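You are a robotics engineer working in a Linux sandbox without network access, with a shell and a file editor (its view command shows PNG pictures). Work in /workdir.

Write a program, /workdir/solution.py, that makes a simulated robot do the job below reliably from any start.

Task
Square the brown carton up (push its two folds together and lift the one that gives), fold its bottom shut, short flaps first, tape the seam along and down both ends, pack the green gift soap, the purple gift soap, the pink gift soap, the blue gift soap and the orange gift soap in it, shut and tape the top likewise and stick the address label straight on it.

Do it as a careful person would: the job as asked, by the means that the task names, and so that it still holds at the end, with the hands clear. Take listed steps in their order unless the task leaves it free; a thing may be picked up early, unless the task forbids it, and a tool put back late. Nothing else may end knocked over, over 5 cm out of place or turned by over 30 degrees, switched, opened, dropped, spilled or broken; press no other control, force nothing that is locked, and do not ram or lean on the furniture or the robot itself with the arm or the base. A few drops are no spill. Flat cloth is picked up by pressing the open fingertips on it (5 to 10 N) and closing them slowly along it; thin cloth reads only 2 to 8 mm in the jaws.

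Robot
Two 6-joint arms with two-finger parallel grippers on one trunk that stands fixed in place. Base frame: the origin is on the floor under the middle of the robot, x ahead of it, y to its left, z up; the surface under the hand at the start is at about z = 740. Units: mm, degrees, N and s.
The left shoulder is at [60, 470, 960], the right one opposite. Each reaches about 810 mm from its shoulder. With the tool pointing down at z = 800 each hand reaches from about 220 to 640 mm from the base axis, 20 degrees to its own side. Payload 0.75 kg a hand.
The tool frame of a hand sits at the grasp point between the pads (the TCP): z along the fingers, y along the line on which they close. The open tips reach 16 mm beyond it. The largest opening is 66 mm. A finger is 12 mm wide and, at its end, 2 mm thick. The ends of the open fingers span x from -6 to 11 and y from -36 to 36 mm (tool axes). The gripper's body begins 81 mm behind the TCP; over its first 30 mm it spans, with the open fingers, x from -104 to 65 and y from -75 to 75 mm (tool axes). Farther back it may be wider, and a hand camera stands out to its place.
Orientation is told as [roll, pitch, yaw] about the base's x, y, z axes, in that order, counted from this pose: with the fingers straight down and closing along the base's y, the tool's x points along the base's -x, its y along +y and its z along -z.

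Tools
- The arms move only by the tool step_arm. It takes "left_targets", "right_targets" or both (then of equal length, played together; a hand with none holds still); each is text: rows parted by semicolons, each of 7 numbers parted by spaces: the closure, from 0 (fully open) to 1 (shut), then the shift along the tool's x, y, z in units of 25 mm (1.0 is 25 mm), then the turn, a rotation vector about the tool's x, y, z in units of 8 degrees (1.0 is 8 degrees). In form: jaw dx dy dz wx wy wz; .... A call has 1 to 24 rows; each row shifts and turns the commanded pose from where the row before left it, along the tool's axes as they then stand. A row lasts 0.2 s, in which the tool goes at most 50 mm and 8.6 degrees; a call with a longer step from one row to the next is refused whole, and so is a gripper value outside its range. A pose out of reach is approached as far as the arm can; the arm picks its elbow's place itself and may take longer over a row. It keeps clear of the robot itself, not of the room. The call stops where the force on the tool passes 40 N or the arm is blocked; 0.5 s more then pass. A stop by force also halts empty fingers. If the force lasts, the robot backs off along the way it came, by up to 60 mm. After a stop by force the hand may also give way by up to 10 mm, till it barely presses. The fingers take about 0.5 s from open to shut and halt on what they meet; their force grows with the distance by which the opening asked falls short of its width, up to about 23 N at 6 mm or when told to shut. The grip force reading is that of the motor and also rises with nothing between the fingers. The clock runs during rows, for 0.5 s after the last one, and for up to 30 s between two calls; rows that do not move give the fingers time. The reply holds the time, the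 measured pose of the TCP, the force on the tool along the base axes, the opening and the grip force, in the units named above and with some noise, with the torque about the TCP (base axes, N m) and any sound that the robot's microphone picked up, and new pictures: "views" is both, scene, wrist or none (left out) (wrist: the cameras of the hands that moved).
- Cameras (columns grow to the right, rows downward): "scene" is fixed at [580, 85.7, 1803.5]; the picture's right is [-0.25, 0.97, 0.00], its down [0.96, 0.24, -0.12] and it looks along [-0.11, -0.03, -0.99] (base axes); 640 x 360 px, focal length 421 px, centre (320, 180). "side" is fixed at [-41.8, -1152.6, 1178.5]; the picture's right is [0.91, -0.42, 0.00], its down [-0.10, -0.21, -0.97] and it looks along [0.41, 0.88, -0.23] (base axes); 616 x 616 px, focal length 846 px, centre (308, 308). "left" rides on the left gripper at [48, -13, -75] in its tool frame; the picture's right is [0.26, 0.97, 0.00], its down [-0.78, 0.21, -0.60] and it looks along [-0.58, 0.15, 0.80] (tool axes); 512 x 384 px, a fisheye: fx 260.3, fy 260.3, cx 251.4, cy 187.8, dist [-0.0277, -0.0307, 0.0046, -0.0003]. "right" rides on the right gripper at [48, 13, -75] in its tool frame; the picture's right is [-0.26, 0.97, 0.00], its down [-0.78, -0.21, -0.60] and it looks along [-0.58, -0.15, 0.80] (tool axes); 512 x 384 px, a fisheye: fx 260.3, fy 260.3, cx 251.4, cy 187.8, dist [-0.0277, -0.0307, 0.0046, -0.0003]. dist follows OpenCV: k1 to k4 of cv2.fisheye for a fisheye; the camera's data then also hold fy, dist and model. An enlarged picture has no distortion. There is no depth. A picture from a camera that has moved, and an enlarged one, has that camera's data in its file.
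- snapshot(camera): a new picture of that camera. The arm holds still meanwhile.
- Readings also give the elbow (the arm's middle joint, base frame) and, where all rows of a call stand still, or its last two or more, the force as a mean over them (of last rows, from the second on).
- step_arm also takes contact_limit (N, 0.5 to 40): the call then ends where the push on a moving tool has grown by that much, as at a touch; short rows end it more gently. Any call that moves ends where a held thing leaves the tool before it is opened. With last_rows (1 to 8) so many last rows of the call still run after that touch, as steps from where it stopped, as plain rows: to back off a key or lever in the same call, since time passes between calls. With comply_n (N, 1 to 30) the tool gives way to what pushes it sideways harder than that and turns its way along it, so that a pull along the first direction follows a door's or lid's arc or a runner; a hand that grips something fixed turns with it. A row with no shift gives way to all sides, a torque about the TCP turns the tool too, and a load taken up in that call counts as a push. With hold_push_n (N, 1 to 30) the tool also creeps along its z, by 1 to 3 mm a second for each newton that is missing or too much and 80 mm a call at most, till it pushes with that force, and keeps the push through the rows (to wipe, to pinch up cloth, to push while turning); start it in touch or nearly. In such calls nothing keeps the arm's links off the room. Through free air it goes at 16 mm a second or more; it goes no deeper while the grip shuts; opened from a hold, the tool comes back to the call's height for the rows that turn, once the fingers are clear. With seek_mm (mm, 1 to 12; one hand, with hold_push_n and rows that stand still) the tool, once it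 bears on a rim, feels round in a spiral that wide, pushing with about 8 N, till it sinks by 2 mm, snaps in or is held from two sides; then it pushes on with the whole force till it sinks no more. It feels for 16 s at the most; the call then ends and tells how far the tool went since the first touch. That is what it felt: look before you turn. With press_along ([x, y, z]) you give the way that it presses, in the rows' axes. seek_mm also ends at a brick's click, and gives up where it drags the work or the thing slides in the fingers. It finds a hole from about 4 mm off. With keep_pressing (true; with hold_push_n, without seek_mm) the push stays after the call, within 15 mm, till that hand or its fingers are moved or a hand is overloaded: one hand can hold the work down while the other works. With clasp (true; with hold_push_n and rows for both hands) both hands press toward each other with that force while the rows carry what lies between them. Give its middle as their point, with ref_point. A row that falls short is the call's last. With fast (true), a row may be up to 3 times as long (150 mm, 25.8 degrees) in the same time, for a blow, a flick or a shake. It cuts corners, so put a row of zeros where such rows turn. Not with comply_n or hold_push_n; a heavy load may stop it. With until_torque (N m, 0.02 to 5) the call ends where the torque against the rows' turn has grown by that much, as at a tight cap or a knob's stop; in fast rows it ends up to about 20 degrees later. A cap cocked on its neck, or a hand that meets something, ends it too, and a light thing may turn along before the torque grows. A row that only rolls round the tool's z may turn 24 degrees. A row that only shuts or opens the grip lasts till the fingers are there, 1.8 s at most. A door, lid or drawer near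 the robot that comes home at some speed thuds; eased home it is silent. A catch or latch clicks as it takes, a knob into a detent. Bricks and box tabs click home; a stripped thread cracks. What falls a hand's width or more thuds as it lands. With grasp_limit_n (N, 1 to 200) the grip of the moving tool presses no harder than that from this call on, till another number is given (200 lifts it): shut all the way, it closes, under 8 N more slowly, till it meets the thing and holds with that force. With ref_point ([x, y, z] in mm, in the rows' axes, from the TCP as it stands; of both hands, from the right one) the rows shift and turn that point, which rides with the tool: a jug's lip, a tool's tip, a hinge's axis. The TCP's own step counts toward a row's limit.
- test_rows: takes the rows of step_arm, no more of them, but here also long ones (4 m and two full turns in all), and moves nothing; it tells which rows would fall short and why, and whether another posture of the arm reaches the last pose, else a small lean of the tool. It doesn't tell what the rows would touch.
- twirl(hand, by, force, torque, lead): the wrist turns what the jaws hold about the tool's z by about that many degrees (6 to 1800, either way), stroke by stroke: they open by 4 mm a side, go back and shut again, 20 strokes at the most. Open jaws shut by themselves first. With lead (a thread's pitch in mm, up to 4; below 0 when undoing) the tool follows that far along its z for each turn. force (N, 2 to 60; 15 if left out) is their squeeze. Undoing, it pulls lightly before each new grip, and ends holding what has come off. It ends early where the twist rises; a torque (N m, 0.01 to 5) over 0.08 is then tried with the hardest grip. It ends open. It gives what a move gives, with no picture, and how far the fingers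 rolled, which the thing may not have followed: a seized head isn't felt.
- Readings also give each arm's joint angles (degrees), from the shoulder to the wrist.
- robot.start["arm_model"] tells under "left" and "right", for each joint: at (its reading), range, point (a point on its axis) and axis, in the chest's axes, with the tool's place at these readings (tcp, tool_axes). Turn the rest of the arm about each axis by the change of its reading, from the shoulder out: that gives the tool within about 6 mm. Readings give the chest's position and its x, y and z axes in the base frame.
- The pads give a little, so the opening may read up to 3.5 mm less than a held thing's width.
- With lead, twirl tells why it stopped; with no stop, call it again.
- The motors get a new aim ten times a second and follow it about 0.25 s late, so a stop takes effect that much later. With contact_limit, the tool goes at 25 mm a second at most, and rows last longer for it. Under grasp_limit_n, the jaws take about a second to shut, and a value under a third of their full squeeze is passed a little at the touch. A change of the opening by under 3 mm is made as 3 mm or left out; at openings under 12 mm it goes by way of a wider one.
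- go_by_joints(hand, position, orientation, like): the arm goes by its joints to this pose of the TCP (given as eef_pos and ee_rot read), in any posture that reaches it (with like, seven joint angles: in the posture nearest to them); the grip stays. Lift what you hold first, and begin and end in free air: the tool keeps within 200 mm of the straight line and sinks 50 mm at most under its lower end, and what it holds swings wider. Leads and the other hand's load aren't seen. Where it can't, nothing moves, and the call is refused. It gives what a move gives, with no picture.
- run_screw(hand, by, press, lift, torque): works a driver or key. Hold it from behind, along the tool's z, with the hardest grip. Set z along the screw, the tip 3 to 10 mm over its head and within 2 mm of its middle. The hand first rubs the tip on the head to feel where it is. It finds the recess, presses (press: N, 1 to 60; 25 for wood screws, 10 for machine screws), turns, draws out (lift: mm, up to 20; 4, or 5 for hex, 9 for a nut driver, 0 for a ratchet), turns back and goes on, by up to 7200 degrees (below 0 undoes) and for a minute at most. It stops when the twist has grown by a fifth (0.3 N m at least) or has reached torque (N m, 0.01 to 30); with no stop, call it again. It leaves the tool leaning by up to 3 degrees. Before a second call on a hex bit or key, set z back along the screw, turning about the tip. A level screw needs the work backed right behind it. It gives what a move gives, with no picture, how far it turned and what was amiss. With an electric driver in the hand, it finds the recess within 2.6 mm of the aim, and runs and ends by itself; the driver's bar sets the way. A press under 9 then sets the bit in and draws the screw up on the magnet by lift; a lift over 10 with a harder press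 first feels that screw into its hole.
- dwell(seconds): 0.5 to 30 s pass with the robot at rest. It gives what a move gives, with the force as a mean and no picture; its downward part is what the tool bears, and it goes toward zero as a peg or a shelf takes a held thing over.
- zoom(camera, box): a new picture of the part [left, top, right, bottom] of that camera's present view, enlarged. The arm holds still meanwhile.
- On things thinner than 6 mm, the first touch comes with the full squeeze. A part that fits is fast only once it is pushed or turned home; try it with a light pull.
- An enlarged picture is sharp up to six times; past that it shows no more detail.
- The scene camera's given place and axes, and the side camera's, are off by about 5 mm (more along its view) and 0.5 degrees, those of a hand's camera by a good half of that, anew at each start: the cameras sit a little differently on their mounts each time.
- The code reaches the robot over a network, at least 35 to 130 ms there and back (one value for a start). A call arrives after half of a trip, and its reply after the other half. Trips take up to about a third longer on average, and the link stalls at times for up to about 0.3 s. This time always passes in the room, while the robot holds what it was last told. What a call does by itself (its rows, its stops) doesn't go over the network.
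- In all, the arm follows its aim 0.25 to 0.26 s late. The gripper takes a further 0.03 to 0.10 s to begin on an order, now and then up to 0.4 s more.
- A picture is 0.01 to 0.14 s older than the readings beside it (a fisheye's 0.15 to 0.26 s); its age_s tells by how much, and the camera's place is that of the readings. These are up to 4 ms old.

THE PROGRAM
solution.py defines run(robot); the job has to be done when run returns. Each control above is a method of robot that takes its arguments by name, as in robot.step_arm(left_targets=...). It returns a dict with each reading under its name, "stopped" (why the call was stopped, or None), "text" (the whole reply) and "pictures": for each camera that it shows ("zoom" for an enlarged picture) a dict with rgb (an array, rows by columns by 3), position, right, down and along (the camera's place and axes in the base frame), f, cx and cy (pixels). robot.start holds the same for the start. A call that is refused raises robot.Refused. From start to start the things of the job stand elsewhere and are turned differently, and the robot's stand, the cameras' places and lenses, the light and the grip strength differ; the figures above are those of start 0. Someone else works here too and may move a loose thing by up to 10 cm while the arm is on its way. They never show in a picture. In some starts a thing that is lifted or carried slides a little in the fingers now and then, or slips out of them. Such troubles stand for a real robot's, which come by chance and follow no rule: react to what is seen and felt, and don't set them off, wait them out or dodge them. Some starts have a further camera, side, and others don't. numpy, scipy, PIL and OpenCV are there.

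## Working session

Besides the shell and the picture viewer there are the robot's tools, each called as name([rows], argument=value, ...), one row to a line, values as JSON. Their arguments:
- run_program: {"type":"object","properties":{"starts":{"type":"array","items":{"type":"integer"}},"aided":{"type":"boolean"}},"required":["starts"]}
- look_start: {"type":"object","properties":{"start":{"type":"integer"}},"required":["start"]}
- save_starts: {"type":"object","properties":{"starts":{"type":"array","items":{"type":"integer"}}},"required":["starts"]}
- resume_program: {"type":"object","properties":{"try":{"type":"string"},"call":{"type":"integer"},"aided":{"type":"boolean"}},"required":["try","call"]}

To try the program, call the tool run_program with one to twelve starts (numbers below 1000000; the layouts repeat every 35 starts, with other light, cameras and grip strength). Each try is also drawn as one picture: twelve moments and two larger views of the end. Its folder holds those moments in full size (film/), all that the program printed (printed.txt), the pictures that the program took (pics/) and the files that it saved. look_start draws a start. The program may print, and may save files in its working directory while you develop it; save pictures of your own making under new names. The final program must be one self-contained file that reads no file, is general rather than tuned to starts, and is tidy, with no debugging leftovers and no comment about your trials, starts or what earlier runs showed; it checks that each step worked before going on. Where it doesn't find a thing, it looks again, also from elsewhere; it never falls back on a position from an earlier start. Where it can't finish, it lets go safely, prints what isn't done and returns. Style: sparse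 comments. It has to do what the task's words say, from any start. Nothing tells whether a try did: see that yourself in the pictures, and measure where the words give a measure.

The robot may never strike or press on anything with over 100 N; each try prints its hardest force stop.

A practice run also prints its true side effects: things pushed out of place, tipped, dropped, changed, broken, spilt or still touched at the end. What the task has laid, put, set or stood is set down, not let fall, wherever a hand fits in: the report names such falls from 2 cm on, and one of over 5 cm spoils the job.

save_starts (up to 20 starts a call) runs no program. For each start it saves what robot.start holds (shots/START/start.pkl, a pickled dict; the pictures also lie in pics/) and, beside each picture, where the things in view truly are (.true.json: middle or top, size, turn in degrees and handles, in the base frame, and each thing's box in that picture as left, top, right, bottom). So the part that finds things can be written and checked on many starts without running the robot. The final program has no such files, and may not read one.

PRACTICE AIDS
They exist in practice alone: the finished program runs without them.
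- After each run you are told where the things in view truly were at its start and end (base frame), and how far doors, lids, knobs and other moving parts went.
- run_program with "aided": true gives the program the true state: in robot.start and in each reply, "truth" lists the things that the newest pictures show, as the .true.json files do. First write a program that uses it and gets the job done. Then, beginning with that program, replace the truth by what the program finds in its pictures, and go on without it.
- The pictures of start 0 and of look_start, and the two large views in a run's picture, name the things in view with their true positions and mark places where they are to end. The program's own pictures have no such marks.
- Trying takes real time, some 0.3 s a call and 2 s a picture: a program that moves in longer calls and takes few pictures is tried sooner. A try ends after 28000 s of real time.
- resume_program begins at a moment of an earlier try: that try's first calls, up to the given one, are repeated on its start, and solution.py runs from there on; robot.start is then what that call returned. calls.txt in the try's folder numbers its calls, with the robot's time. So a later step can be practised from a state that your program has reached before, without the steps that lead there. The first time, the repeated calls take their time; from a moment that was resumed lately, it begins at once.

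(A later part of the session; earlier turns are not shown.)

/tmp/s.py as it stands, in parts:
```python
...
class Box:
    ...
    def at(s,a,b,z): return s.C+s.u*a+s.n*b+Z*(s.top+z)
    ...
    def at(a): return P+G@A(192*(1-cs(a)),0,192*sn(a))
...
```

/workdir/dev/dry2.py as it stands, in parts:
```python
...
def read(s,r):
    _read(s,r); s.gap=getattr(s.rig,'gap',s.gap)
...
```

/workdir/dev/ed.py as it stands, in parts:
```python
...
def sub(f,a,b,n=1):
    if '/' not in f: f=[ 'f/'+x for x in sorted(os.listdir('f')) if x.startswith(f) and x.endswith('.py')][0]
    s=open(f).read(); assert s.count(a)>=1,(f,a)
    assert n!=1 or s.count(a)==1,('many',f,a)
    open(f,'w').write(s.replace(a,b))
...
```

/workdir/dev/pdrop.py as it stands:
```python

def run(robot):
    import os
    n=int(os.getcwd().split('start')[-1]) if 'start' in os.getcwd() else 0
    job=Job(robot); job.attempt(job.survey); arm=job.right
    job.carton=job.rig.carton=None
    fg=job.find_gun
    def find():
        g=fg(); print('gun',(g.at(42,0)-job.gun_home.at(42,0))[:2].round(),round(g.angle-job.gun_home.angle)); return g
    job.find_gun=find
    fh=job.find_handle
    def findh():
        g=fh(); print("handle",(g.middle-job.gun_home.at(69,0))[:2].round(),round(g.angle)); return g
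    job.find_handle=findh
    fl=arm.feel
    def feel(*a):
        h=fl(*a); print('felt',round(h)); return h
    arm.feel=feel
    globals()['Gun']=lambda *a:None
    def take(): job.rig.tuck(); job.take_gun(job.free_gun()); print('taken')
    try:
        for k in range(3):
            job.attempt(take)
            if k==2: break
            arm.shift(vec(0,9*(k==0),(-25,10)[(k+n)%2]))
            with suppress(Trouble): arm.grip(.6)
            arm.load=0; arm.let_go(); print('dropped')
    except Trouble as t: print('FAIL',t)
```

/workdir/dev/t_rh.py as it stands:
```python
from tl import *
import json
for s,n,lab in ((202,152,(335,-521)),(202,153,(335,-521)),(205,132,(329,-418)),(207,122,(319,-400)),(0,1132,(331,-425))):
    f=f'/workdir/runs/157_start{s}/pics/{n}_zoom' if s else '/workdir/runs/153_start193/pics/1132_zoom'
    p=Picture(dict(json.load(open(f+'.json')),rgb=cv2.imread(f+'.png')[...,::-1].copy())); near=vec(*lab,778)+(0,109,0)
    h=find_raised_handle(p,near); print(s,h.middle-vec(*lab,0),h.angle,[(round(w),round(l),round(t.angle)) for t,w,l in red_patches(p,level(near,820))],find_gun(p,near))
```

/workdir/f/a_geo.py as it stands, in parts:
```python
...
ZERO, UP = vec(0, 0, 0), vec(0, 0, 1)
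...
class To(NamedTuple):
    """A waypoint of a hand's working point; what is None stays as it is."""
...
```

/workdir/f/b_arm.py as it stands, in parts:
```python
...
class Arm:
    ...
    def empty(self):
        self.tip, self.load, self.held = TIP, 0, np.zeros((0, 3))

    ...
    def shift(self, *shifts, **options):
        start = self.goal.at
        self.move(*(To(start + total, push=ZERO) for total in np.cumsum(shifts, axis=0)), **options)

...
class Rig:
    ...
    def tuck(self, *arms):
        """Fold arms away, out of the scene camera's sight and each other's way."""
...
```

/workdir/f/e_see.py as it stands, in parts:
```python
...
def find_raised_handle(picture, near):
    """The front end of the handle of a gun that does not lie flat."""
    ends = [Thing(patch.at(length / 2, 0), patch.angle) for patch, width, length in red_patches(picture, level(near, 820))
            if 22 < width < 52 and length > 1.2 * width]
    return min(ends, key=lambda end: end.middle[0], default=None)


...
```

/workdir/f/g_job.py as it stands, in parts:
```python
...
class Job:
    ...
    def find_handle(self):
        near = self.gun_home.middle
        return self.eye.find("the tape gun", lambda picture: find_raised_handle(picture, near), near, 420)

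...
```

```bash
cd /workdir; cat f/g_job.py
```

```text
# ----------------------------------------------------------------------------------------- the job

TRIES = 4


class Job:
    def __init__(self, robot):
        self.rig = Rig(robot)
        self.eye = Eye(self.rig)
        self.left, self.right = self.rig.arms
        self.carton = self.ledge = self.pinch = None
        self.inside_without = {}

    def steps(self):
        return [("find the things", self.survey), ("square the carton", self.square),
                ("stand it bottom up", self.stand_up), ("fold the bottom's short flaps", self.fold_short_flaps),
                ("fold the bottom's long flaps", self.fold_long_flaps), ("tape the bottom", self.tape),
                ("turn the carton over", self.turn_over), ("move it to the soaps", lambda: self.drag(self.packing_place, 90)),
                ("break its flaps in", self.break_in),
                *((f"pack the {colour} soap", lambda colour=colour: self.pack(colour)) for colour in WRAPPERS),
                ("spread its flaps", self.spread),
                ("move it back", lambda: self.drag(self.taping_place, self.taping_angle)), ("fold the top", self.fold_top),
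                ("tape the top", self.tape), ("stick the label on", self.stick_label)]

    def attempt(self, step):
        """After trouble: let go, see how the carton has been left, and try again."""
        for failures in range(TRIES):
            try:
                if failures and self.carton:
                    self.look(*self.possible_states(), corner=12, flaps=28)
                return step()
            except Trouble as trouble:
                for arm in self.rig.arms:
                    arm.let_go()
                if failures == TRIES - 1:
                    raise
                print("Trying again:", trouble)

    def possible_states(self):
        box = self.carton
        if box.stance == LYING:
            return [box, *(Carton(LYING, box.top, box.angle, corner) for corner in (2, 25, 50, 75, 95)),
                    Carton(ON_FLAPS, self.taping_place, self.taping_angle)]
        rolled = [Carton(stance, self.turning_place, 90) for stance in (ON_END, STANDING) if stance != box.stance]
        return [box, *rolled, *(box.folded(short, short, left, right) for short, left, right in (
            (0, 0, 0), (50, 0, -25), (90, 0, 0), (85, 50, -25), (85, 52, 52), (90, 90, 90)))]

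    def look(self, *expected, corner=0, flaps=0):
        """Find the carton in one of the expected states, from which its corner and flaps may differ that far."""
        def fits(edges):
            for guess in expected:
                moved = guess.fitted(edges, 130, 35)[0]
                for start, shift, part in ((guess, 20, 1), (guess, 8, .25), (moved, 8, 1)):
                    carton, score = start.fitted(edges, shift, shift / 2, part * corner, part * np.array(flaps))
                    yield score * np.interp(norm(carton.top - guess.top), (15, 45), (1, .82)), carton

        def finder(picture):
            score, carton = max(fits(Edges(picture, expected[0].middle)), key=lambda fit: fit[0])
            return carton if score > (.23 if self.carton else .16) else None

        expected = expected or [self.carton]
        self.rig.carton = expected[0]
        self.rig.tuck()
        self.carton = self.rig.carton = self.eye.find("the carton", finder, expected[0].middle, 480)
        return self.carton

    def survey(self):
        for arm in self.rig.arms:
            drawn_in = arm.q + vec(0, -12, 12, 0, 0, 0)
            arm.jump(drawn_in, drawn_in)
        self.rig.tuck()
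        self.eye.survey()
        self.label = self.find_label(vec(390, -420, LABEL_TOP), 200)
        self.soaps = self.find_soaps()
        self.right_bound = self.label.at(80, 198)[1]
        self.left_bound = self.soap_corners()[:, 1].min()
        self.look(Carton(LYING, (420, (self.right_bound + self.left_bound) / 2 + 60), 0, 2))
        self.edge, self.rig.card = find_bounds(self.eye.overview(), self.carton)
        self.gun_home = self.find_gun()
        ahead, beside_gun = max(self.edge + 102, 385), self.right_bound + 215
        before_card = np.clip(self.rig.card.middle[0] - 220, max(self.edge + 102, 366), ahead)
        self.taping_place = vec(before_card, max(self.right_bound + 137, .7 * self.right_bound + 83, -105), TABLE)
        self.taping_angle = bearing(self.taping_place - self.right.shoulder)
        self.turning_place = vec(ahead, max(beside_gun, min(35, self.left_bound - 205)), TABLE)
        self.packing_place = vec(ahead, min(max(beside_gun, 35), self.left_bound - 98), TABLE)

    def soap_corners(self):
        return np.array([soap.at(a, b) for soap in self.soaps.values() for a in (-39, 39) for b in (-25, 25)])

    def find_label(self, near, span, angle=0):
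        return self.eye.find("the label", lambda picture: find_label(picture, near, span, angle), near, 2 * span + 170)

    def find_gun(self):
        near = self.label.at(50, 120, -40)
        return self.eye.find("the tape gun", lambda picture: find_gun(picture, near), near, 380)

    def find_soaps(self):
        """All the soaps, by the colours of their wrappers."""
        def finder(picture):
            soaps = find_soaps(picture, near, 310)
            return len(soaps) == len(WRAPPERS) and (soaps, picture)

        near = vec(490, 350, SOAP_TOP)
        soaps, picture = self.eye.find("one of the soaps", finder, near, 620)
        likenesses = np.array([likeness(picture, soap) for soap in soaps])
        if likenesses.max(axis=1).min() < .1:
            picture = self.eye.from_hand(np.mean([soap.middle for soap in soaps], axis=0))
            likenesses += [likeness(picture, soap) for soap in soaps]
        _, order = linear_sum_assignment(-likenesses.T)
        return {colour: soaps[index] for colour, index in zip(WRAPPERS, order)}

    # ------------------------------------------------------------------------------------ squaring

    def square(self):
        if self.carton.corner > 72:
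            return
        for _ in range(3):
            flat, goal = self.carton, self.squaring_place()
            if flat.corner > 20 or max(norm(flat.at(u, 0, 0) - goal.at(u, 0, 0)) for u in (-260, 110)) < 7:
                break
            self.slide(flat, goal)
            self.look(goal)
        self.pin()
        flat = self.look()
        self.lift_fold(flat)
        self.unpin(flat)
        if self.look(Carton(LYING, flat.top, flat.angle, 88), flat, corner=20).corner < 72:
            raise Trouble("the carton is not square")

    def squaring_place(self):
        """As clear as may be of the card, the robot's deck, the tape board and the soaps."""
        def crowding(flat):
            along, across = ((soaps - flat.top) @ axis for axis in (flat.u, flat.n))
            beyond = card.ahead(flat.corners).max()
            gaps = (-.3 * (beyond + 3), -2 * (beyond - 9),
                    flat.at(-22, -121, 0)[0] - max(330, self.edge + 16),
                    flat.at(-271, -91, 0)[1] - self.right_bound - 24,
                    along[np.abs(across) < 150].min(initial=160) / 2 - 80)
            return -np.minimum(gaps, 0).sum()

        card, soaps = self.rig.card, self.soap_corners()
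        return min((Carton(LYING, (x, self.right_bound + y), angle, 2) for angle in (0, card.angle / 2, card.angle)
                    for x in np.arange(max(470, self.edge + 140), 415, -2) for y in (300, 295, 305, 310)), key=crowding)

    def slide(self, flat, goal):
        """Move the flat carton with a fingertip of each hand pressed on it; one end may lie up on a board."""
        def pose(arm, part):
            along = 85 if arm is self.left else -225
            at = flat.at(along, across, 12) * (1 - part) + goal.at(along, across, 12) * part
            return To(at, aim(bearing(at - arm.shoulder), 77), 1)

        across = np.clip(390 - flat.top[0], -35, 35)
        for arm in self.rig.arms:
            arm.approach(pose(arm, 0).by(UP * 12), pose(arm, 1), back=UP * 100)
        self.rig.move({arm: [pose(arm, 0).pushing(-6 * UP)] for arm in self.rig.arms}, speed=20)
        for part in np.linspace(0, 1, 6):
            self.rig.move({arm: [pose(arm, part).by(UP * max(arm.at[2] - TABLE - 15, 0))] for arm in self.rig.arms}, speed=40)
        for _ in range(2):
            self.rig.move({arm: [To(arm.goal.at + level(pose(arm, 1).at - arm.at, 0)), To()] for arm in self.rig.arms})
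        self.rig.move({arm: [To(arm.at + UP * 8, push=ZERO), To(arm.at + UP * 110)] for arm in self.rig.arms}, speed=70)

    def pin(self):
        """Hold the lowest wall down by the narrow ledge of its flap that the flap above leaves bare.

        The hand leans back as far as the robot's deck allows, or the rising flaps would meet it.
        """
        flat, arm, ledge = self.carton, self.left, self.ledge
        force = 2 * flat.n - 13 * UP

        def pose(across, z, rot):
            return To(level(flat.at(-22, across, 0), z), rot, 1)

        rots = [aim(flat.angle + azimuth, dip, 90) for dip in range(41, 55) for azimuth in (6, 12, 18)]
        rots = [rot for rot in rots if norm(arm.wrist(pose(-117, TABLE, rot))) < REACH] or rots
        arm.travel(*(pose(across, TABLE + up, aim(flat.angle + 8, 46, 90)) for across, up in ((-115, 150), (-125, 0))))
        behind, pinning = (arm.first_allowed(pose(across, TABLE + 3, rot).pushing(push) for rot in rots).rot
                           for across, push in ((-126, ZERO), (-117, force)))
        if ledge is None:
            arm.go(pose(-100, TABLE + 23, pinning))
            ledge = arm.feel(22) - 8
            arm.shift(UP * 12, speed=40)
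        arm.go(pose(-126, ledge + 18, behind), speed=60)
        arm.go(pose(-125, ledge + 3, behind), speed=20)
        arm.move(pose(-116, ledge + 3, pinning), pose(-113, ledge - 1.5, pinning), speed=15, spin=10)
        arm.press(force)
        if not -2.4 < arm.at[2] - ledge < 3:
            raise Trouble("the finger missed the ledge")
        arm.busy, self.ledge = True, ledge

    def lift_fold(self, flat):
        """Hook a finger under the far fold and take it over, well past upright, as it springs back."""
        arm, other = self.right, self.left
        arm.tip = vec(0, -33, 16)
        off_tape_roll = np.interp((self.gun_home.at(*HUB) - flat.at(-351, -91, 0))[0], (50, 95), (62, 88))

        def pose(along, up, dip=60):
            azimuth = flat.angle + np.interp(up, (25, 90), (off_tape_roll, 88))
            return To(flat.at(along, -91, up), frame(aim(azimuth, dip)[:, 2], UP), 0)

        def over(angle):
            radius, dip = np.interp(angle, (85, 120), (146, 130)), np.interp(angle, (90, 135), (60, 46))
            return pose(-110 - radius * cos(angle), 2 + radius * sin(angle), dip)

        arm.approach(pose(-271, 18), over(90), over(140), back=UP * 120)
        for along in (-271, -279, -264):
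            arm.go(pose(along, 18), speed=30)
            height = arm.feel(26) - TABLE + 1.5
            if height < 9:
                break
            arm.move(pose(along, 22), speed=30)
        else:
            raise Trouble("there is no bare table beside the carton")
        arm.go(pose(along, height + 4), pose(along, height), speed=15)
        arm.move(pose(-255, height), To(push=3 * flat.u), speed=15)
        pinning, pinned, angles = other.force[2], other.at[2], np.linspace(12, 138, 10)
        for angle in angles:
            arm.move(over(angle - 7), over(angle), speed=40)
            if other.force[2] < pinning - 10 or abs(other.at[2] - pinned) > 2.6:
                arm.move(*(over(back).pushing(ZERO) for back in angles[angles <= angle][::-1]))
                raise Trouble("the carton is caught or has slipped from under the finger")
        self.rig.wait(12)
        arm.move(*(over(angle).pushing(ZERO) for angle in np.arange(128, 75, -10)), speed=70)
        arm.shift(UP * 70 - flat.u * 20)
        arm.empty()

    def unpin(self, flat):
        """The flap's edge may have wedged itself in the fingertips, so the other hand holds the carton down."""
        arm, other = self.left, self.right
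        top = To(flat.at(-22, -10, 2 * SHORT + 3), jaw=1)
        other.go(top.by(UP * 30))
        other.move(top.pushing(-8 * UP), speed=30)
        arm.shift(UP * 7, speed=40)
        arm.grip(.78)
        arm.shift(UP * 10 - flat.n * 5, UP * 35 - flat.n * 5, UP * 70 - flat.n * 25)
        other.shift(UP * 50, speed=50)
        arm.busy = False

    def stand_up(self):
        """Take the lying carton by its upper flap and stand it at the taping place, bottom up."""
        tube, arm = self.carton, self.left
        if tube.stance != LYING:
            return
        goal = Carton(ON_FLAPS, self.taping_place, self.taping_angle)
        arm.tip = ZERO
        grip = To(level(tube.middle, TABLE + 152) + tube.u * 55 - tube.n * 98, aim(tube.angle - 22, 0, 90), 0)
        carried = [tube.tumbled(tube.middle + (goal.top - tube.middle) * t ** 2,
                                rot_z((goal.angle - tube.angle) * t ** 2) @ turn(tube.u, 90 * t), 24)(grip).shut()
                   for t in np.linspace(0, 1, 13)]
        back = -grip.rot[:, 2]
        arm.approach(grip.by(back * 50 + UP * 26), grip, *carried, back=UP * 60)
        arm.go(grip.by(back * 28 + UP * 22), grip.by(back * 12 + UP * 4), grip, speed=50)
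        arm.grip(1, rows=5)
        if not 1 < arm.gap < 8:
            raise Trouble("the flap is not in the jaws")
        arm.load = .09
        arm.go(*carried)
        arm.move(carried[-1].by(-UP * 24), speed=20)
        arm.empty()
        arm.grip(.4)
        arm.shift(UP * 75)
        self.look(goal, corner=12, flaps=6)

    # ------------------------------------------------------------------------- folding the bottom

    def fold_short_flaps(self):
        """Both at once, so that the light carton stays put, and far past level, as they spring back."""
        self.put_back()
        box = self.carton
        across = max(20, (norm((box.top - self.right.shoulder)[:2]) - 500) / 3)

        def pose(arm, angle, off=3):
            inward, length = arm.side * box.u, np.interp(angle, (40, 100, 150), (52, 44, 40))
            at = box.at(-arm.side * 111, across, -6) + flap_point(inward, angle, length, off)
            if arm is self.right:
                slant = tan(15) * box.n + tan(np.interp(angle, (0, 80, 150), (3, 8, 0))) * inward
            else:
                slant = tan(10) * box.n + tan(np.interp(angle, (0, 90, 150), (25, 20, 2))) * inward
            return To(at, frame(slant - UP, box.u), 1)

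        angles = np.linspace(0, 150, 11)
        for arm in self.rig.arms:
            arm.approach(pose(arm, 0, 30), pose(arm, 60), pose(arm, 150), back=UP * 55 - box.u * arm.side * 20)
        self.rig.follow({arm: [pose(arm, angle) for angle in angles] for arm in self.rig.arms})
        self.rig.wait(6)
        self.rig.move({arm: [pose(arm, angle).pushing(ZERO) for angle in (140, 120, 100, 80, 60)]
                       + [pose(arm, 60).by(UP * 80 - box.u * arm.side * 15)] for arm in self.rig.arms})
        if self.look(box.folded(90, 90, 0, 0), corner=6, flaps=(40, 40, 8, 8)).flaps[:2].min() < 50:
            raise Trouble("a short flap stands up")

    def on_long_flap(self, arm, angle, along=20, off=3):
        box, length = self.carton, np.interp(angle, (30, 85), (58, 48))
        at = box.at(along, -arm.side * SHORT, -2) + flap_point(arm.side * box.n, angle, length, off)
        return To(at, aim(box.angle + (30 if arm is self.right else 225), 38), 1)

    def fold_long_flaps(self):
        self.put_back()
        box, pose = self.carton, self.on_long_flap
        for arm in self.rig.arms:
            arm.approach(pose(arm, 0, off=25), pose(arm, 85), back=UP * 70 - arm.side * (box.n + box.u) * 20)
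        self.rig.follow({arm: [pose(arm, angle) for angle in np.linspace(-5, 85, 9)[1:]] for arm in self.rig.arms})
        self.leave_long_flaps()

    def leave_long_flaps(self):
        """After a while, so that they take a set."""
        box, pose = self.carton, self.on_long_flap
        self.rig.wait(5)
        self.rig.move({arm: [pose(arm, angle).pushing(ZERO) for angle in (80, 60, 40)]
                       + [pose(arm, 40).by(UP * 55 - arm.side * (box.n + box.u) * 25)] for arm in self.rig.arms})
        outcomes = [box.folded(85, 85, *long) for long in ((52, 52), (52, -12), (-12, 52))]
        if self.look(*outcomes, flaps=(0, 0, 25, 25)).flaps[2:].min() < 35:
            raise Trouble("a long flap stands up")

    def brace(self):
        """Where the left hand holds the shut carton, beside the seam."""
        return To(self.carton.at(10, 58, 0), aim(self.carton.angle + 215, 48), 1)

    # -------------------------------------------------------------------------------------- taping

    def tape(self):
        """What one strip has left bare gets another strip over it."""
        ends = set()
        for _ in range(3):
            self.put_back()
            lying = self.free_gun()
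            self.hold_shut()
            gun = self.take_gun(lying)
            try:
                self.run_tape(gun, ends)
            finally:
                self.put_gun(gun)
            box = self.look(self.carton.folded(90, 90, 90, 90))
            if len(ends) == 2 and taped_part(self.eye.close_up(box.top, 300), box) > .93:
                return
        raise Trouble("the tape does not cover the seam and its ends")

    def free_gun(self):
        """A gun that has slipped and fallen is laid back in its place, clear of the feeder and the carton."""
        for _ in range(5):
            try:
                gun = self.find_gun()
            except Trouble:
                self.tip_gun_over()
                continue
            astray = gun.at(42, 0) - self.gun_home.at(42, 8)
            if abs(astray[0]) < 35 and abs(astray[1]) < 16:
                return gun
            self.slide_gun(gun, -astray)
        raise Trouble("the gun is not in its place")

    def find_handle(self):
        near = self.gun_home.middle
        return self.eye.find("the tape gun", lambda picture: find_raised_handle(picture, near), near, 420)

    def tip_gun_over(self):
        """It may have come to stand on its roll."""
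        handle, arm = self.find_handle(), self.right
        arm.empty()
        behind, over = (To(handle.at(57, across, 12), aim(90, 75, 180), 1) for across in (55, -22))
        arm.approach(behind.by(UP * 50), behind, over)
        arm.lower(behind)
        arm.move(over, speed=30)
        arm.shift(UP * 120)
        self.rig.tuck()

    def slide_gun(self, gun, shift):
        """By its hub; by its handle if it lies propped up on the feeder."""
        handle, arm = self.find_handle(), self.right
        arm.empty()
        hub = To(level(gun.at(*HUB), HUB_TOP), aim(90, 68, 180), .25)
        arm.approach(hub.by(UP * 65), hub.by(shift), back=UP * 60)
        height = arm.feel(80, 2.5)
        if height < HUB_TOP + 10:
            arm.go(To(level(hub.at, height + 1.5)), speed=15)
            arm.grip(1, rows=4)
        else:
            arm.shift(UP * 100)
            grip = To(handle.at(-30, 0, -8), aim(handle.angle, 80, 180), .1)
            shift = self.gun_home.at(39, 15, 15) - grip.at
            arm.approach(grip.by(UP * 50), grip.by(shift))
            arm.lower(grip)
            arm.grip(1, rows=8, grasp_limit_n=8)
        self.rig.follow({arm: [To(arm.goal.at + shift * part) for part in (.5, 1)]}, most=6)
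        arm.move(To(jaw=.25, push=ZERO), To(), To(), grasp_limit_n=200)
        arm.shift(UP * 120)
        self.rig.tuck()

    def hold_shut(self):
        box, arm = self.carton, self.left

        def pose(up):
            return To(box.at(92, 0, up), aim(box.angle - 90, 48), 0)

        arm.approach(pose(70), pose(0), back=UP * 20)
        self.rig.follow({arm: [pose(up) for up in (45, 30, 15, 5)]}, tries=2)
        arm.hold_down(pose(0), 18)
        arm.busy = True
        if arm.at[2] > box.top[2] + 14:
            raise Trouble("the flaps do not go down")

    def take_gun(self, gun):
        """A light grip lets the gun's head sink until its handle bears on the hand; then the grip tightens."""
        arm = self.right
        arm.tip = ZERO
        off_feeder = np.interp((gun.at(44, 0) - self.label.at(44, 0))[1], (99, 111, 117), (16, 4, 1))
        grip = To(gun.at(42, 0, -6), turn(heading(gun.angle), -off_feeder) @ aim(gun.angle, 72, 180), .4)
        arm.approach(grip.by(UP * 70), grip, back=UP * 70)
        seen = refined(self.eye.glance(arm), gun, HANDLE, 12, 3)
        if not seen:
            raise Trouble("the gun's handle is not under the hand")
        grip, gun = gun.carrying(grip, seen), seen
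        arm.go(grip.by(UP * 43), speed=50)
        arm.lower(grip.by(UP * 3))
        arm.go(grip, speed=25)
        arm.grip(1, rows=8, grasp_limit_n=12)
        if not 15 < arm.gap < 34:
            raise Trouble("the gun's handle is not in the jaws")
        arm.load = .4
        arm.move(*(To(gun.at(226 - 184 * cos(angle), 0, 184 * sin(angle) - 6)) for angle in (12, 24, 36)), speed=60)
        arm.shift(UP * 15, speed=60)
        arm.grip(1, rows=5, grasp_limit_n=200)
        arm.shift(UP * 80)
        if not 15 < arm.gap < 27:
            raise Trouble("the gun slipped")
        arm.busy = True
        return Gun(arm, self.eye, self.carton)

    def run_tape(self, gun, ends):
        """Up one end, along the seam and down the other end; `ends` gathers those that have taken the tape."""
        box, other, brace = self.carton, self.left, self.brace()
        gun.bring()
        laid, cuts = gun.stroke(FIRST_END, -46, -2, 0 if FIRST_END in ends else 2), gun.cuts
        gun.over_first_edge()
        if not gun.stroke(SEAM, -91, 30, 3):
            raise Trouble("the tape does not stick to the flaps")
        if laid and gun.cuts == cuts:
            ends.add(FIRST_END)
        other.move(To(push=ZERO), To(box.at(105, 20, 45)), To(jaw=1))
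        other.glide([other.posture(brace.by(box.u * 40 + box.n * 12 + UP * 45), brace)])
        other.go(brace.by(UP * 20))
        other.hold_down(brace, 19)
        cuts, laid = gun.cuts, gun.stroke(SEAM, 30, 103, 2)
        gun.over_last_edge()
        whole = laid and gun.cuts == cuts
        if gun.stroke(LAST_END, -16, -60, 0 if LAST_END in ends else 2) and whole:
            ends.add(LAST_END)
        gun.cut()

    def put_gun(self, gun):
        arm, other, home = self.right, self.left, self.gun_home

        def pose(angle):
            return To(home.at(220 - 182 * cos(angle), 9, 184 * sin(angle) - 7), aim(home.angle, 72, 180))

        if arm.gap < 15:
            raise Trouble("the gun slipped")
        other.shift(UP * 40, UP * 60)
        other.busy = False
        self.rig.tuck(other)
        with suppress(Trouble):
            gun.leave()
        arm.tip = ZERO
        gun.carry(pose(0).by(UP * 220), pose(0))
        arm.go(pose(31).by(UP * 25))
        arm.move(pose(31), pose(27), speed=30)
        arm.grip(1, grasp_limit_n=9)
        arm.load = .2
        arm.move(*map(pose, (21, 14, 7, 0)), speed=30)
        arm.load = 0
        arm.grip(.45, rows=4, grasp_limit_n=200)
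        arm.shift(UP * 30 - arm.rot[:, 2] * 60, UP * 80)
        arm.empty()
        arm.busy = False
```

```bash
cd /workdir/dev; cat ed.py | head -30; python3 - <<'E'
from ed import *
sub('e',"if 22 < width < 52 and length > 1.2 * width]","if 14 < width < 62 and length > max(1.2 * width, 40)]")
sub('g',"""        handle, arm = self.find_handle(), self.right
        arm.empty()
        hub = To(""","""        arm = self.right
        arm.empty()
        hub = To(""")
sub('g',"""            arm.shift(UP * 100)
            grip = To(handle.at(-30, 0, -8)""","""            arm.shift(UP * 100)
            self.rig.tuck()
            handle = self.find_handle()
            grip = To(handle.at(-30, 0, -8)""")
E
cd ..; cat f/*.py > /tmp/s.py; cd dev; cat tl.py | head; python3 t_rh.py
```

```text
import os; os.chdir('/workdir')
def sub(f,a,b,n=1):
    if '/' not in f: f=[ 'f/'+x for x in sorted(os.listdir('f')) if x.startswith(f) and x.endswith('.py')][0]
    s=open(f).read(); assert s.count(a)>=1,(f,a)
    assert n!=1 or s.count(a)==1,('many',f,a)
    open(f,'w').write(s.replace(a,b))
def cut(f,a,b,new):
    "replace from a up to (not including) b"
    f=[ 'f/'+x for x in sorted(os.listdir('f')) if x.startswith(f) and x.endswith('.py')][0]
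    s=open(f).read(); i=s.index(a); j=s.index(b,i+1) if b else len(s); open(f,'w').write(s[:i]+new+s[j:])
"offline test of the carton fits on saved look pictures"
from ld import *
import os,time
G=code('a_geo.py','b_arm.py','c_pic.py','d_fit.py','e_see.py'); globals().update(G)
def truth(d): return {t['name'].replace('brown carton ',''):t for t in d['truth'] or []}
def tmid(T):
    for a,b in (('brown carton','back wall'),('left wall','right wall')):
        if a in T and b in T: return (vec(*T[a]['centre'])+T[b]['centre'])/2
def looks(pat):
    for f in sorted(glob.glob(f'/workdir/runs/{pat}/shot/*.pkl')):
202 [-24.9 157.5 820. ] -14.03624439239502 [(14, 71, -14), (47, 267, -14)] None
202 [-23.9 157.3 820. ] -15.945395469665527 [(14, 66, -16), (46, 132, -16)] None
205 [-12.8 143.  820. ] -2.726310968399048 [(34, 74, 0), (54, 129, -3)] None
207 [-65.7 163.7 820. ] -10.619654655456543 [(18, 64, 0), (48, 76, -11)] None
0 [-17.1 107.7 820. ] -21.037511825561523 [(68, 72, 0), (41, 136, -21)] Thing(middle=array([ 249.7, -311.4,  778. ]), angle=np.float64(-8.635338434207766))
```

```bash
cd /workdir; cat f/*.py dev/pdrop.py > solution.py; python3 -c "import ast;ast.parse(open('solution.py').read())"; cat dev/all.sh; (cd dev; timeout 420 python3 dry2.py 18 20 > /tmp/dry.txt 2>&1 &)
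```

```text
#!/bin/bash
cd /workdir/dev; export OMP_NUM_THREADS=1
python3 dry2.py $(seq 0 17) > /tmp/d1.txt 2>&1 & python3 dry2.py $(seq 18 34) > /tmp/d2.txt 2>&1; wait; cat /tmp/d1.txt /tmp/d2.txt | cut -c1-260
```

run_program(starts=[202,205,207,206], aided=true)

```text
start 202: the program ran to its end; ended at 303 s after 207 calls; force stops 0; side effects: tape gun is still touched; picture: runs/158_start202/film.png
truly, at the start (base frame, mm): brown carton middle [356.0, -56.0, 742.0], turned -88.0 degrees; green gift soap middle [308.0, 305.0, 764.0], turned -93.0 degrees; brown carton inside top [317.0, -57.0, 818.0], turned -88.0 degrees; purple gift soap middle [296.0, 196.0, 764.0], turned -100.0 degrees; pink gift soap middle [393.0, 296.0, 764.0], turned -98.0 degrees; blue gift soap middle [380.0, 186.0, 764.0], turned -91.0 degrees; orange gift soap middle [471.0, 231.0, 764.0], turned -94.0 degrees; address label middle [335.0, -521.0, 824.0], turned -90.0 degrees; brown carton back wall middle [361.0, -205.0, 751.0], turned to 178.0 degrees (shut 90.0, open 0.0); brown carton left wall middle [355.0, -21.0, 748.0], turned to 2.0 degrees (shut 90.0, open 0.0); brown carton front bottom flap middle [273.0, -58.0, 742.0], turned to 0.0 degrees (shut 90.0, open 0.0); brown carton left bottom flap middle [275.0, -23.0, 748.0], turned to 0.0 degrees (shut 90.0, open 0.0); brown carton back bottom flap middle [278.0, -208.0, 751.0], turned to 0.0 degrees (shut 90.0, open 0.0); soap board middle [386.0, 241.0, 744.0], turned -96.0 degrees; brown carton front top flap middle [440.0, -53.0, 742.0], turned to 0.0 degrees (shut 90.0, open 0.0); brown carton left top flap middle [435.0, -18.0, 748.0], turned to 0.0 degrees (shut 90.0, open 0.0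)
truly, at the end (base frame, mm): brown carton middle [356.0, -56.0, 742.0], turned -88.0 degrees; green gift soap middle [308.0, 305.0, 764.0], turned -93.0 degrees; brown carton inside top [317.0, -57.0, 818.0], turned -88.0 degrees; purple gift soap middle [296.0, 196.0, 764.0], turned -100.0 degrees; pink gift soap middle [393.0, 296.0, 764.0], turned -98.0 degrees; blue gift soap middle [380.0, 186.0, 764.0], turned -91.0 degrees; orange gift soap middle [471.0, 231.0, 764.0], turned -94.0 degrees; address label middle [335.0, -521.0, 824.0], turned -90.0 degrees; red tape gun middle [457.0, -396.0, 958.0], turned -7.0 degrees; label feeder middle [361.0, -521.0, 786.0], turned -90.0 degrees; tape board middle [415.0, -455.0, 744.0], turned -90.0 degrees; brown carton right top flap middle [442.0, -238.0, 744.0], turned to -0.0 degrees (shut 90.0, open 0.0); brown carton right wall middle [363.0, -241.0, 744.0], turned to 2.0 degrees (shut 90.0, open 0.0); brown carton back top flap middle [445.0, -203.0, 751.0], turned to 0.0 degrees (shut 90.0, open 0.0); brown carton back wall middle [361.0, -205.0, 751.0], turned to 178.0 degrees (shut 90.0, open 0.0); brown carton right bottom flap middle [283.0, -243.0, 744.0], turned to -0.0 degrees (shut 90.0, open 0.0)
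truly, parts that move: brown carton back wall turns from 90 (shut) to 0 (open) degrees: 178 at the start, 178 to 178 on the way, 178 at the end; brown carton left wall turns from 90 (shut) to 0 (open) degrees: 2 at the start, 2 to 2 on the way, 2 at the end; brown carton front bottom flap turns from 90 (shut) to 0 (open) degrees: 0 at the start, 0 to 0 on the way, 0 at the end; brown carton left bottom flap turns from 90 (shut) to 0 (open) degrees: 0 at the start, 0 to 0 on the way, 0 at the end; brown carton back bottom flap turns from 90 (shut) to 0 (open) degrees: 0 at the start, 0 to 0 on the way, 0 at the end; brown carton front top flap turns from 90 (shut) to 0 (open) degrees: 0 at the start, 0 to 0 on the way, 0 at the end; brown carton left top flap turns from 90 (shut) to 0 (open) degrees: 0 at the start, 0 to 0 on the way, 0 at the end; brown carton back top flap turns from 90 (shut) to 0 (open) degrees: 0 at the start, 0 to 0 on the way, 0 at the end
gun [0. 0.] 0
taken
dropped
gun [-51.   4.] -15
felt 805
gun [-3.  6.] -14
taken
dropped
gun [-49. -11.] -5
felt 805
gun [-3.  8.] -6
taken

start 205: the program ran to its end; ended at 300 s after 211 calls; force stops 0; side effects: tape gun is still touched; picture: runs/158_start205/film.png
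truly, at the start (base frame, mm): brown carton middle [351.0, 55.0, 742.0], turned -100.0 degrees; green gift soap middle [346.0, 420.0, 764.0], turned -103.0 degrees; brown carton inside top [312.0, 62.0, 818.0], turned -100.0 degrees; purple gift soap middle [316.0, 314.0, 764.0], turned -110.0 degrees; pink gift soap middle [428.0, 397.0, 764.0], turned -108.0 degrees; blue gift soap middle [397.0, 291.0, 764.0], turned -101.0 degrees; orange gift soap middle [494.0, 321.0, 764.0], turned -104.0 degrees; address label middle [329.0, -418.0, 824.0], turned -88.0 degrees; brown carton front bottom flap middle [268.0, 70.0, 742.0], turned to 0.0 degrees (shut 90.0, open 0.0); brown carton left bottom flap middle [278.0, 104.0, 748.0], turned to 0.0 degrees (shut 90.0, open 0.0); brown carton left wall middle [357.0, 90.0, 748.0], turned to 2.0 degrees (shut 90.0, open 0.0); brown carton back bottom flap middle [242.0, -78.0, 751.0], turned to 0.0 degrees (shut 90.0, open 0.0); brown carton back wall middle [325.0, -92.0, 751.0], turned to 178.0 degrees (shut 90.0, open 0.0); brown carton front top flap middle [433.0, 41.0, 742.0], turned to 0.0 degrees (shut 90.0, open 0.0); brown carton left top flap middle [436.0, 76.0, 748.0], turned to 0.0 degrees (shut 90.0, open 0.0); brown carton back top flap middle [408.0, -107.0, 751.0], turned to 0.0 degrees (shut 90.0, open 0.0)
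truly, at the end (base frame, mm): brown carton middle [351.0, 55.0, 742.0], turned -100.0 degrees; green gift soap middle [346.0, 420.0, 764.0], turned -103.0 degrees; brown carton inside top [312.0, 62.0, 818.0], turned -100.0 degrees; purple gift soap middle [316.0, 314.0, 764.0], turned -110.0 degrees; pink gift soap middle [428.0, 397.0, 764.0], turned -108.0 degrees; blue gift soap middle [397.0, 291.0, 764.0], turned -101.0 degrees; orange gift soap middle [494.0, 321.0, 764.0], turned -104.0 degrees; address label middle [330.0, -418.0, 824.0], turned -88.0 degrees; red tape gun middle [455.0, -300.0, 953.0], turned -9.0 degrees; label feeder middle [356.0, -417.0, 786.0], turned -88.0 degrees; tape board middle [408.0, -350.0, 744.0], turned -88.0 degrees; brown carton right top flap middle [398.0, -141.0, 744.0], turned to -0.0 degrees (shut 90.0, open 0.0); brown carton back top flap middle [408.0, -107.0, 751.0], turned to 0.0 degrees (shut 90.0, open 0.0); brown carton back wall middle [325.0, -92.0, 751.0], turned to 178.0 degrees (shut 90.0, open 0.0); brown carton right bottom flap middle [240.0, -113.0, 744.0], turned to -0.0 degrees (shut 90.0, open 0.0); brown carton back bottom flap middle [242.0, -78.0, 751.0], turned to 0.0 degrees (shut 90.0, open 0.0)
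truly, parts that move: brown carton front bottom flap turns from 90 (shut) to 0 (open) degrees: 0 at the start, 0 to 0 on the way, 0 at the end; brown carton left bottom flap turns from 90 (shut) to 0 (open) degrees: 0 at the start, 0 to 0 on the way, 0 at the end; brown carton left wall turns from 90 (shut) to 0 (open) degrees: 2 at the start, 2 to 2 on the way, 2 at the end; brown carton back bottom flap turns from 90 (shut) to 0 (open) degrees: 0 at the start, 0 to 0 on the way, 0 at the end; brown carton back wall turns from 90 (shut) to 0 (open) degrees: 178 at the start, 178 to 178 on the way, 178 at the end; brown carton front top flap turns from 90 (shut) to 0 (open) degrees: 0 at the start, 0 to 0 on the way, 0 at the end; brown carton left top flap turns from 90 (shut) to 0 (open) degrees: 0 at the start, 0 to 0 on the way, 0 at the end; brown carton back top flap turns from 90 (shut) to 0 (open) degrees: 0 at the start, 0 to 0 on the way, 0 at the end
gun [-0.  0.] 0
taken
dropped
gun [ -8. -15.] -4
felt 808
gun [-2.  1.] -8
taken
dropped
gun [-35. -10.] -10
felt 808
gun [-3.  4.] -10
taken

start 207: the program ran to its end; ended at 351 s after 255 calls; force stops 0; side effects: tape gun is still touched; picture: runs/158_start207/film.png
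truly, at the start (base frame, mm): brown carton middle [394.0, 62.0, 742.0], turned -86.0 degrees; green gift soap middle [302.0, 261.0, 764.0], turned -6.0 degrees; brown carton inside top [354.0, 59.0, 818.0], turned -86.0 degrees; purple gift soap middle [411.0, 245.0, 764.0], turned -13.0 degrees; pink gift soap middle [315.0, 345.0, 764.0], turned -11.0 degrees; blue gift soap middle [423.0, 329.0, 764.0], turned -4.0 degrees; orange gift soap middle [382.0, 421.0, 764.0], turned -7.0 degrees; address label middle [319.0, -400.0, 824.0], turned -91.0 degrees; brown carton front bottom flap middle [310.0, 56.0, 742.0], turned to 0.0 degrees (shut 90.0, open 0.0); brown carton left bottom flap middle [311.0, 91.0, 748.0], turned to 0.0 degrees (shut 90.0, open 0.0); brown carton back bottom flap middle [322.0, -94.0, 751.0], turned to 0.0 degrees (shut 90.0, open 0.0); brown carton left wall middle [391.0, 97.0, 748.0], turned to 2.0 degrees (shut 90.0, open 0.0); brown carton back wall middle [405.0, -87.0, 751.0], turned to 178.0 degrees (shut 90.0, open 0.0); soap board middle [369.0, 337.0, 744.0], turned -9.0 degrees; brown carton left top flap middle [471.0, 103.0, 748.0], turned to 0.0 degrees (shut 90.0, open 0.0); brown carton front top flap middle [477.0, 69.0, 742.0], turned to 0.0 degrees (shut 90.0, open 0.0)
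truly, at the end (base frame, mm): brown carton middle [394.0, 62.0, 742.0], turned -86.0 degrees; green gift soap middle [302.0, 261.0, 764.0], turned -6.0 degrees; brown carton inside top [354.0, 59.0, 818.0], turned -86.0 degrees; purple gift soap middle [411.0, 245.0, 764.0], turned -13.0 degrees; pink gift soap middle [315.0, 345.0, 764.0], turned -11.0 degrees; blue gift soap middle [423.0, 329.0, 764.0], turned -4.0 degrees; orange gift soap middle [382.0, 421.0, 764.0], turned -7.0 degrees; address label middle [319.0, -400.0, 824.0], turned -91.0 degrees; red tape gun middle [444.0, -277.0, 943.0], turned -4.0 degrees; label feeder middle [345.0, -400.0, 786.0], turned -91.0 degrees; tape board middle [401.0, -335.0, 744.0], turned -91.0 degrees; brown carton right wall middle [408.0, -122.0, 744.0], turned to 2.0 degrees (shut 90.0, open 0.0); brown carton right bottom flap middle [328.0, -128.0, 744.0], turned to -0.0 degrees (shut 90.0, open 0.0); brown carton right top flap middle [488.0, -116.0, 744.0], turned to -0.0 degrees (shut 90.0, open 0.0); brown carton back wall middle [405.0, -87.0, 751.0], turned to 178.0 degrees (shut 90.0, open 0.0); brown carton back bottom flap middle [322.0, -94.0, 751.0], turned to 0.0 degrees (shut 90.0, open 0.0)
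truly, parts that move: brown carton front bottom flap turns from 90 (shut) to 0 (open) degrees: 0 at the start, 0 to 0 on the way, 0 at the end; brown carton left bottom flap turns from 90 (shut) to 0 (open) degrees: 0 at the start, 0 to 0 on the way, 0 at the end; brown carton back bottom flap turns from 90 (shut) to 0 (open) degrees: 0 at the start, 0 to 0 on the way, 0 at the end; brown carton left wall turns from 90 (shut) to 0 (open) degrees: 2 at the start, 2 to 2 on the way, 2 at the end; brown carton back wall turns from 90 (shut) to 0 (open) degrees: 178 at the start, 178 to 178 on the way, 178 at the end; brown carton left top flap turns from 90 (shut) to 0 (open) degrees: 0 at the start, 0 to 0 on the way, 0 at the end; brown carton front top flap turns from 90 (shut) to 0 (open) degrees: 0 at the start, 0 to 0 on the way, 0 at the end; brown carton back top flap turns from 90 (shut) to 0 (open) degrees: -0 at the start, -0 to -0 on the way, -0 at the end
gun [ 0. -0.] 0
taken
dropped
gun [-66. -23.] 3
felt 805
gun [-2.  2.] 1
taken
dropped
gun [-14. -23.] 3
felt 805
gun [  1. -12.] 7
felt 805
gun [ 2. -6.] 7
taken

start 206: the program ran to its end; ended at 934 s after 591 calls; force stops 1, the hardest at 40 N; side effects: none; picture: runs/158_start206/film.png
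truly, at the start (base frame, mm): brown carton middle [412.0, 133.0, 742.0], turned -71.0 degrees; green gift soap middle [567.0, 324.0, 764.0], turned 6.0 degrees; brown carton inside top [375.0, 120.0, 818.0], turned -71.0 degrees; purple gift soap middle [677.0, 330.0, 764.0], turned -1.0 degrees; pink gift soap middle [562.0, 409.0, 764.0], turned 1.0 degrees; blue gift soap middle [672.0, 415.0, 764.0], turned 8.0 degrees; orange gift soap middle [612.0, 497.0, 764.0], turned 5.0 degrees; address label middle [385.0, -371.0, 824.0], turned -90.0 degrees; brown carton back bottom flap middle [381.0, -36.0, 751.0], turned to 0.0 degrees (shut 90.0, open 0.0); brown carton right bottom flap middle [397.0, -68.0, 744.0], turned to -0.0 degrees (shut 90.0, open 0.0); brown carton back wall middle [461.0, -9.0, 751.0], turned to 178.0 degrees (shut 90.0, open 0.0); brown carton right wall middle [472.0, -42.0, 744.0], turned to 2.0 degrees (shut 90.0, open 0.0); brown carton front bottom flap middle [333.0, 106.0, 742.0], turned to 0.0 degrees (shut 90.0, open 0.0); brown carton left bottom flap middle [325.0, 141.0, 748.0], turned to 0.0 degrees (shut 90.0, open 0.0); brown carton left wall middle [401.0, 167.0, 748.0], turned to 2.0 degrees (shut 90.0, open 0.0); brown carton back top flap middle [540.0, 19.0, 751.0], turned to 0.0 degrees (shut 90.0, open 0.0)
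truly, at the end (base frame, mm): brown carton middle [412.0, 133.0, 742.0], turned -71.0 degrees; green gift soap middle [567.0, 324.0, 764.0], turned 6.0 degrees; brown carton inside top [375.0, 120.0, 818.0], turned -71.0 degrees; purple gift soap middle [677.0, 330.0, 764.0], turned -1.0 degrees; pink gift soap middle [562.0, 409.0, 764.0], turned 1.0 degrees; blue gift soap middle [672.0, 415.0, 764.0], turned 8.0 degrees; orange gift soap middle [612.0, 497.0, 764.0], turned 5.0 degrees; address label middle [382.0, -385.0, 824.0], turned -87.0 degrees; red tape gun middle [417.0, -260.0, 800.0], turned -21.0 degrees; label feeder middle [408.0, -383.0, 786.0], turned -87.0 degrees; tape board middle [464.0, -309.0, 744.0], turned -90.0 degrees; brown carton right bottom flap middle [397.0, -68.0, 744.0], turned to -0.0 degrees (shut 90.0, open 0.0); brown carton back bottom flap middle [381.0, -36.0, 751.0], turned to 0.0 degrees (shut 90.0, open 0.0); brown carton right wall middle [472.0, -42.0, 744.0], turned to 2.0 degrees (shut 90.0, open 0.0); brown carton back wall middle [461.0, -9.0, 751.0], turned to 178.0 degrees (shut 90.0, open 0.0); brown carton right top flap middle [548.0, -16.0, 744.0], turned to -0.0 degrees (shut 90.0, open 0.0)
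truly, parts that move: brown carton back bottom flap turns from 90 (shut) to 0 (open) degrees: 0 at the start, 0 to 0 on the way, 0 at the end; brown carton right bottom flap turns from 90 (shut) to 0 (open) degrees: -0 at the start, -0 to -0 on the way, -0 at the end; brown carton back wall turns from 90 (shut) to 0 (open) degrees: 178 at the start, 178 to 178 on the way, 178 at the end; brown carton right wall turns from 90 (shut) to 0 (open) degrees: 2 at the start, 2 to 2 on the way, 2 at the end; brown carton front bottom flap turns from 90 (shut) to 0 (open) degrees: 0 at the start, 0 to 0 on the way, 0 at the end; brown carton left bottom flap turns from 90 (shut) to 0 (open) degrees: 0 at the start, 0 to 0 on the way, 0 at the end; brown carton left wall turns from 90 (shut) to 0 (open) degrees: 2 at the start, 2 to 2 on the way, 2 at the end; brown carton back top flap turns from 90 (shut) to 0 (open) degrees: 0 at the start, 0 to 0 on the way, 0 at the end
gun [ 0. -0.] 0
taken
dropped
gun [-30.  -4.] -14
taken
dropped
handle [-130.   82.] -20
handle [-141.   47.] -45
handle [-141.   51.] -45
handle [-142.   55.] -45
handle [-140.   57.] -48
Trying again: the gun is not in its place
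handle [-141.   61.] -51
handle [-142.   64.] -56
handle [-145.   65.] -60
handle [-152.   67.] -61
gun [-162.   54.] -49
felt 843
handle [-158.   66.] -56
Trying again: the gun is not in its place
handle [-67. -25.] -4
handle [-74.  14.] -4
handle [-75. -15.] -18
handle [-76. -10.] -16
handle [-78. -10.] -16
Trying again: the gun is not in its place
handle [-80.  -9.] -17
handle [-82. -10.] -16
handle [-84.  -9.] -16
handle [-84. -10.] -18
gun [-80.  -6.] -12
felt 823
handle [-87. -10.] -17
FAIL stopped in row 4 (right hand): the force on the tool passed its limit at 40 N (the readings are from after the stop); the commanded pose is now the measured one
```

```bash
cd /workdir; cat /tmp/dry.txt | cut -c1-300; cat dev/cp.py; ls runs/158_start206/pics | grep png | wc -l; python3 dev/cp.py 158 206 100 940 7 0.5
```

```text
18 t1107 take_label.r:deck-4 lay_label.r:deck-5 | | near lift_fold21 fold_short_21 run_tape28 hold_short_28 fold_top28 lay_label27 
20 t1106 lay_label.r:deck-4 | | near lift_fold21 fold_short_21 run_tape28 hold_short_28 fold_top28 lay_label24 
"cp.py run start t0 t1 cols scale [step]: montage of a clean run's pictures between two times"
import sys,glob
sys.path.insert(0,'/workdir'); from mont import mont
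run,st,t0,t1,cols,sc=sys.argv[1:7]; d=f'/workdir/runs/{run}_start{st}'
calls=[l.split() for l in open(d+'/calls.txt') if l.split()[-1] in('zoom','snapshot')]
pics=sorted((p for p in glob.glob(d+'/pics/*.png') if not p.split('/')[-1].startswith('000')),key=lambda p:int(p.split('/')[-1].split('_')[0]))
print(len(calls),len(pics))
sel=[(c,p) for c,p in zip(calls,pics) if float(t0)<=float(c[1])<=float(t1)][::int(sys.argv[7]) if len(sys.argv)>7 else 1]
print([(c[0],c[1],p.split('/')[-1][:-9]) for c,p in sel])
mont([p for c,p in sel],'/workdir/v/a.png',int(cols),float(sc),[f'#{c[0]} {c[1]}s' for c,p in sel])
102
98 98
[('59', '103.6', '074'), ('80', '134.5', '100'), ('85', '142.5', '106'), ('106', '172.4', '130'), ('107', '172.5', '131'), ('110', '177.2', '135'), ('112', '180.9', '137'), ('126', '204.5', '153'), ('127', '204.6', '154'), ('131', '212.8', '159'), ('133', '216.5', '161'), ('148', '240.2', '178'), ('149', '240.3', '179'), ('153', '248.6', '184'), ('155', '252.3', '186'), ('170', '275.7', '203'), ('171', '275.8', '204'), ('175', '284.1', '208'), ('177', '287.8', '210'), ('192', '311.3', '227'), ('193', '311.4', '228'), ('197', '319.6', '232'), ('199', '323.3', '234'), ('215', '347.9', '252'), ('216', '347.9', '253'), ('220', '356.2', '257'), ('222', '359.9', '259'), ('237', '383.7', '275'), ('238', '383.8', '276'), ('242', '392.1', '281'), ('244', '395.8', '283'), ('259', '419.4', '299'), ('260', '419.4', '300'), ('264', '427.7', '304'), ('266', '431.4', '306'), ('281', '454.9', '322'), ('282', '455.0', '323'), ('286', '463.3', '328'), ('288', '467.0', '330'), ('303', '490.5', '346'), ('304', '490.6', '347'), ('325', '515.1', '369'), ('347', '557.3', '392'), ('348', '557.4', '393'), ('351', '561.7', '396'), ('353', '565.4', '398'), ('368', '588.8', '414'), ('369',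 '588.8', '415'), ('373', '596.8', '419'), ('375', '600.5', '422'), ('390', '624.6', '437'), ('391', '624.7', '438'), ('395', '632.8', '443'), ('397', '636.5', '445'), ('412', '659.9', '460'), ('413', '660.0', '461'), ('417', '667.9', '466'), ('419', '671.6', '468'), ('434', '695.2', '483'), ('435', '695.3', '484'), ('439', '703.2', '489'), ('441', '706.9', '491'), ('457', '731.9', '507'), ('458', '732.0', '508'), ('462', '740.0', '513'), ('464', '743.7', '515'), ('479', '766.9', '530'), ('480', '767.0', '531'), ('484', '774.9', '535'), ('486', '778.6', '537'), ('501', '801.8', '553'), ('502', '801.9', '554'), ('506', '809.8', '558'), ('508', '813.5', '560'), ('523', '836.7', '576'), ('524', '836.8', '577'), ('528', '844.7', '581'), ('530', '848.4', '583'), ('545', '871.6', '599'), ('546', '871.7', '600'), ('574', '900.9', '628')]
```

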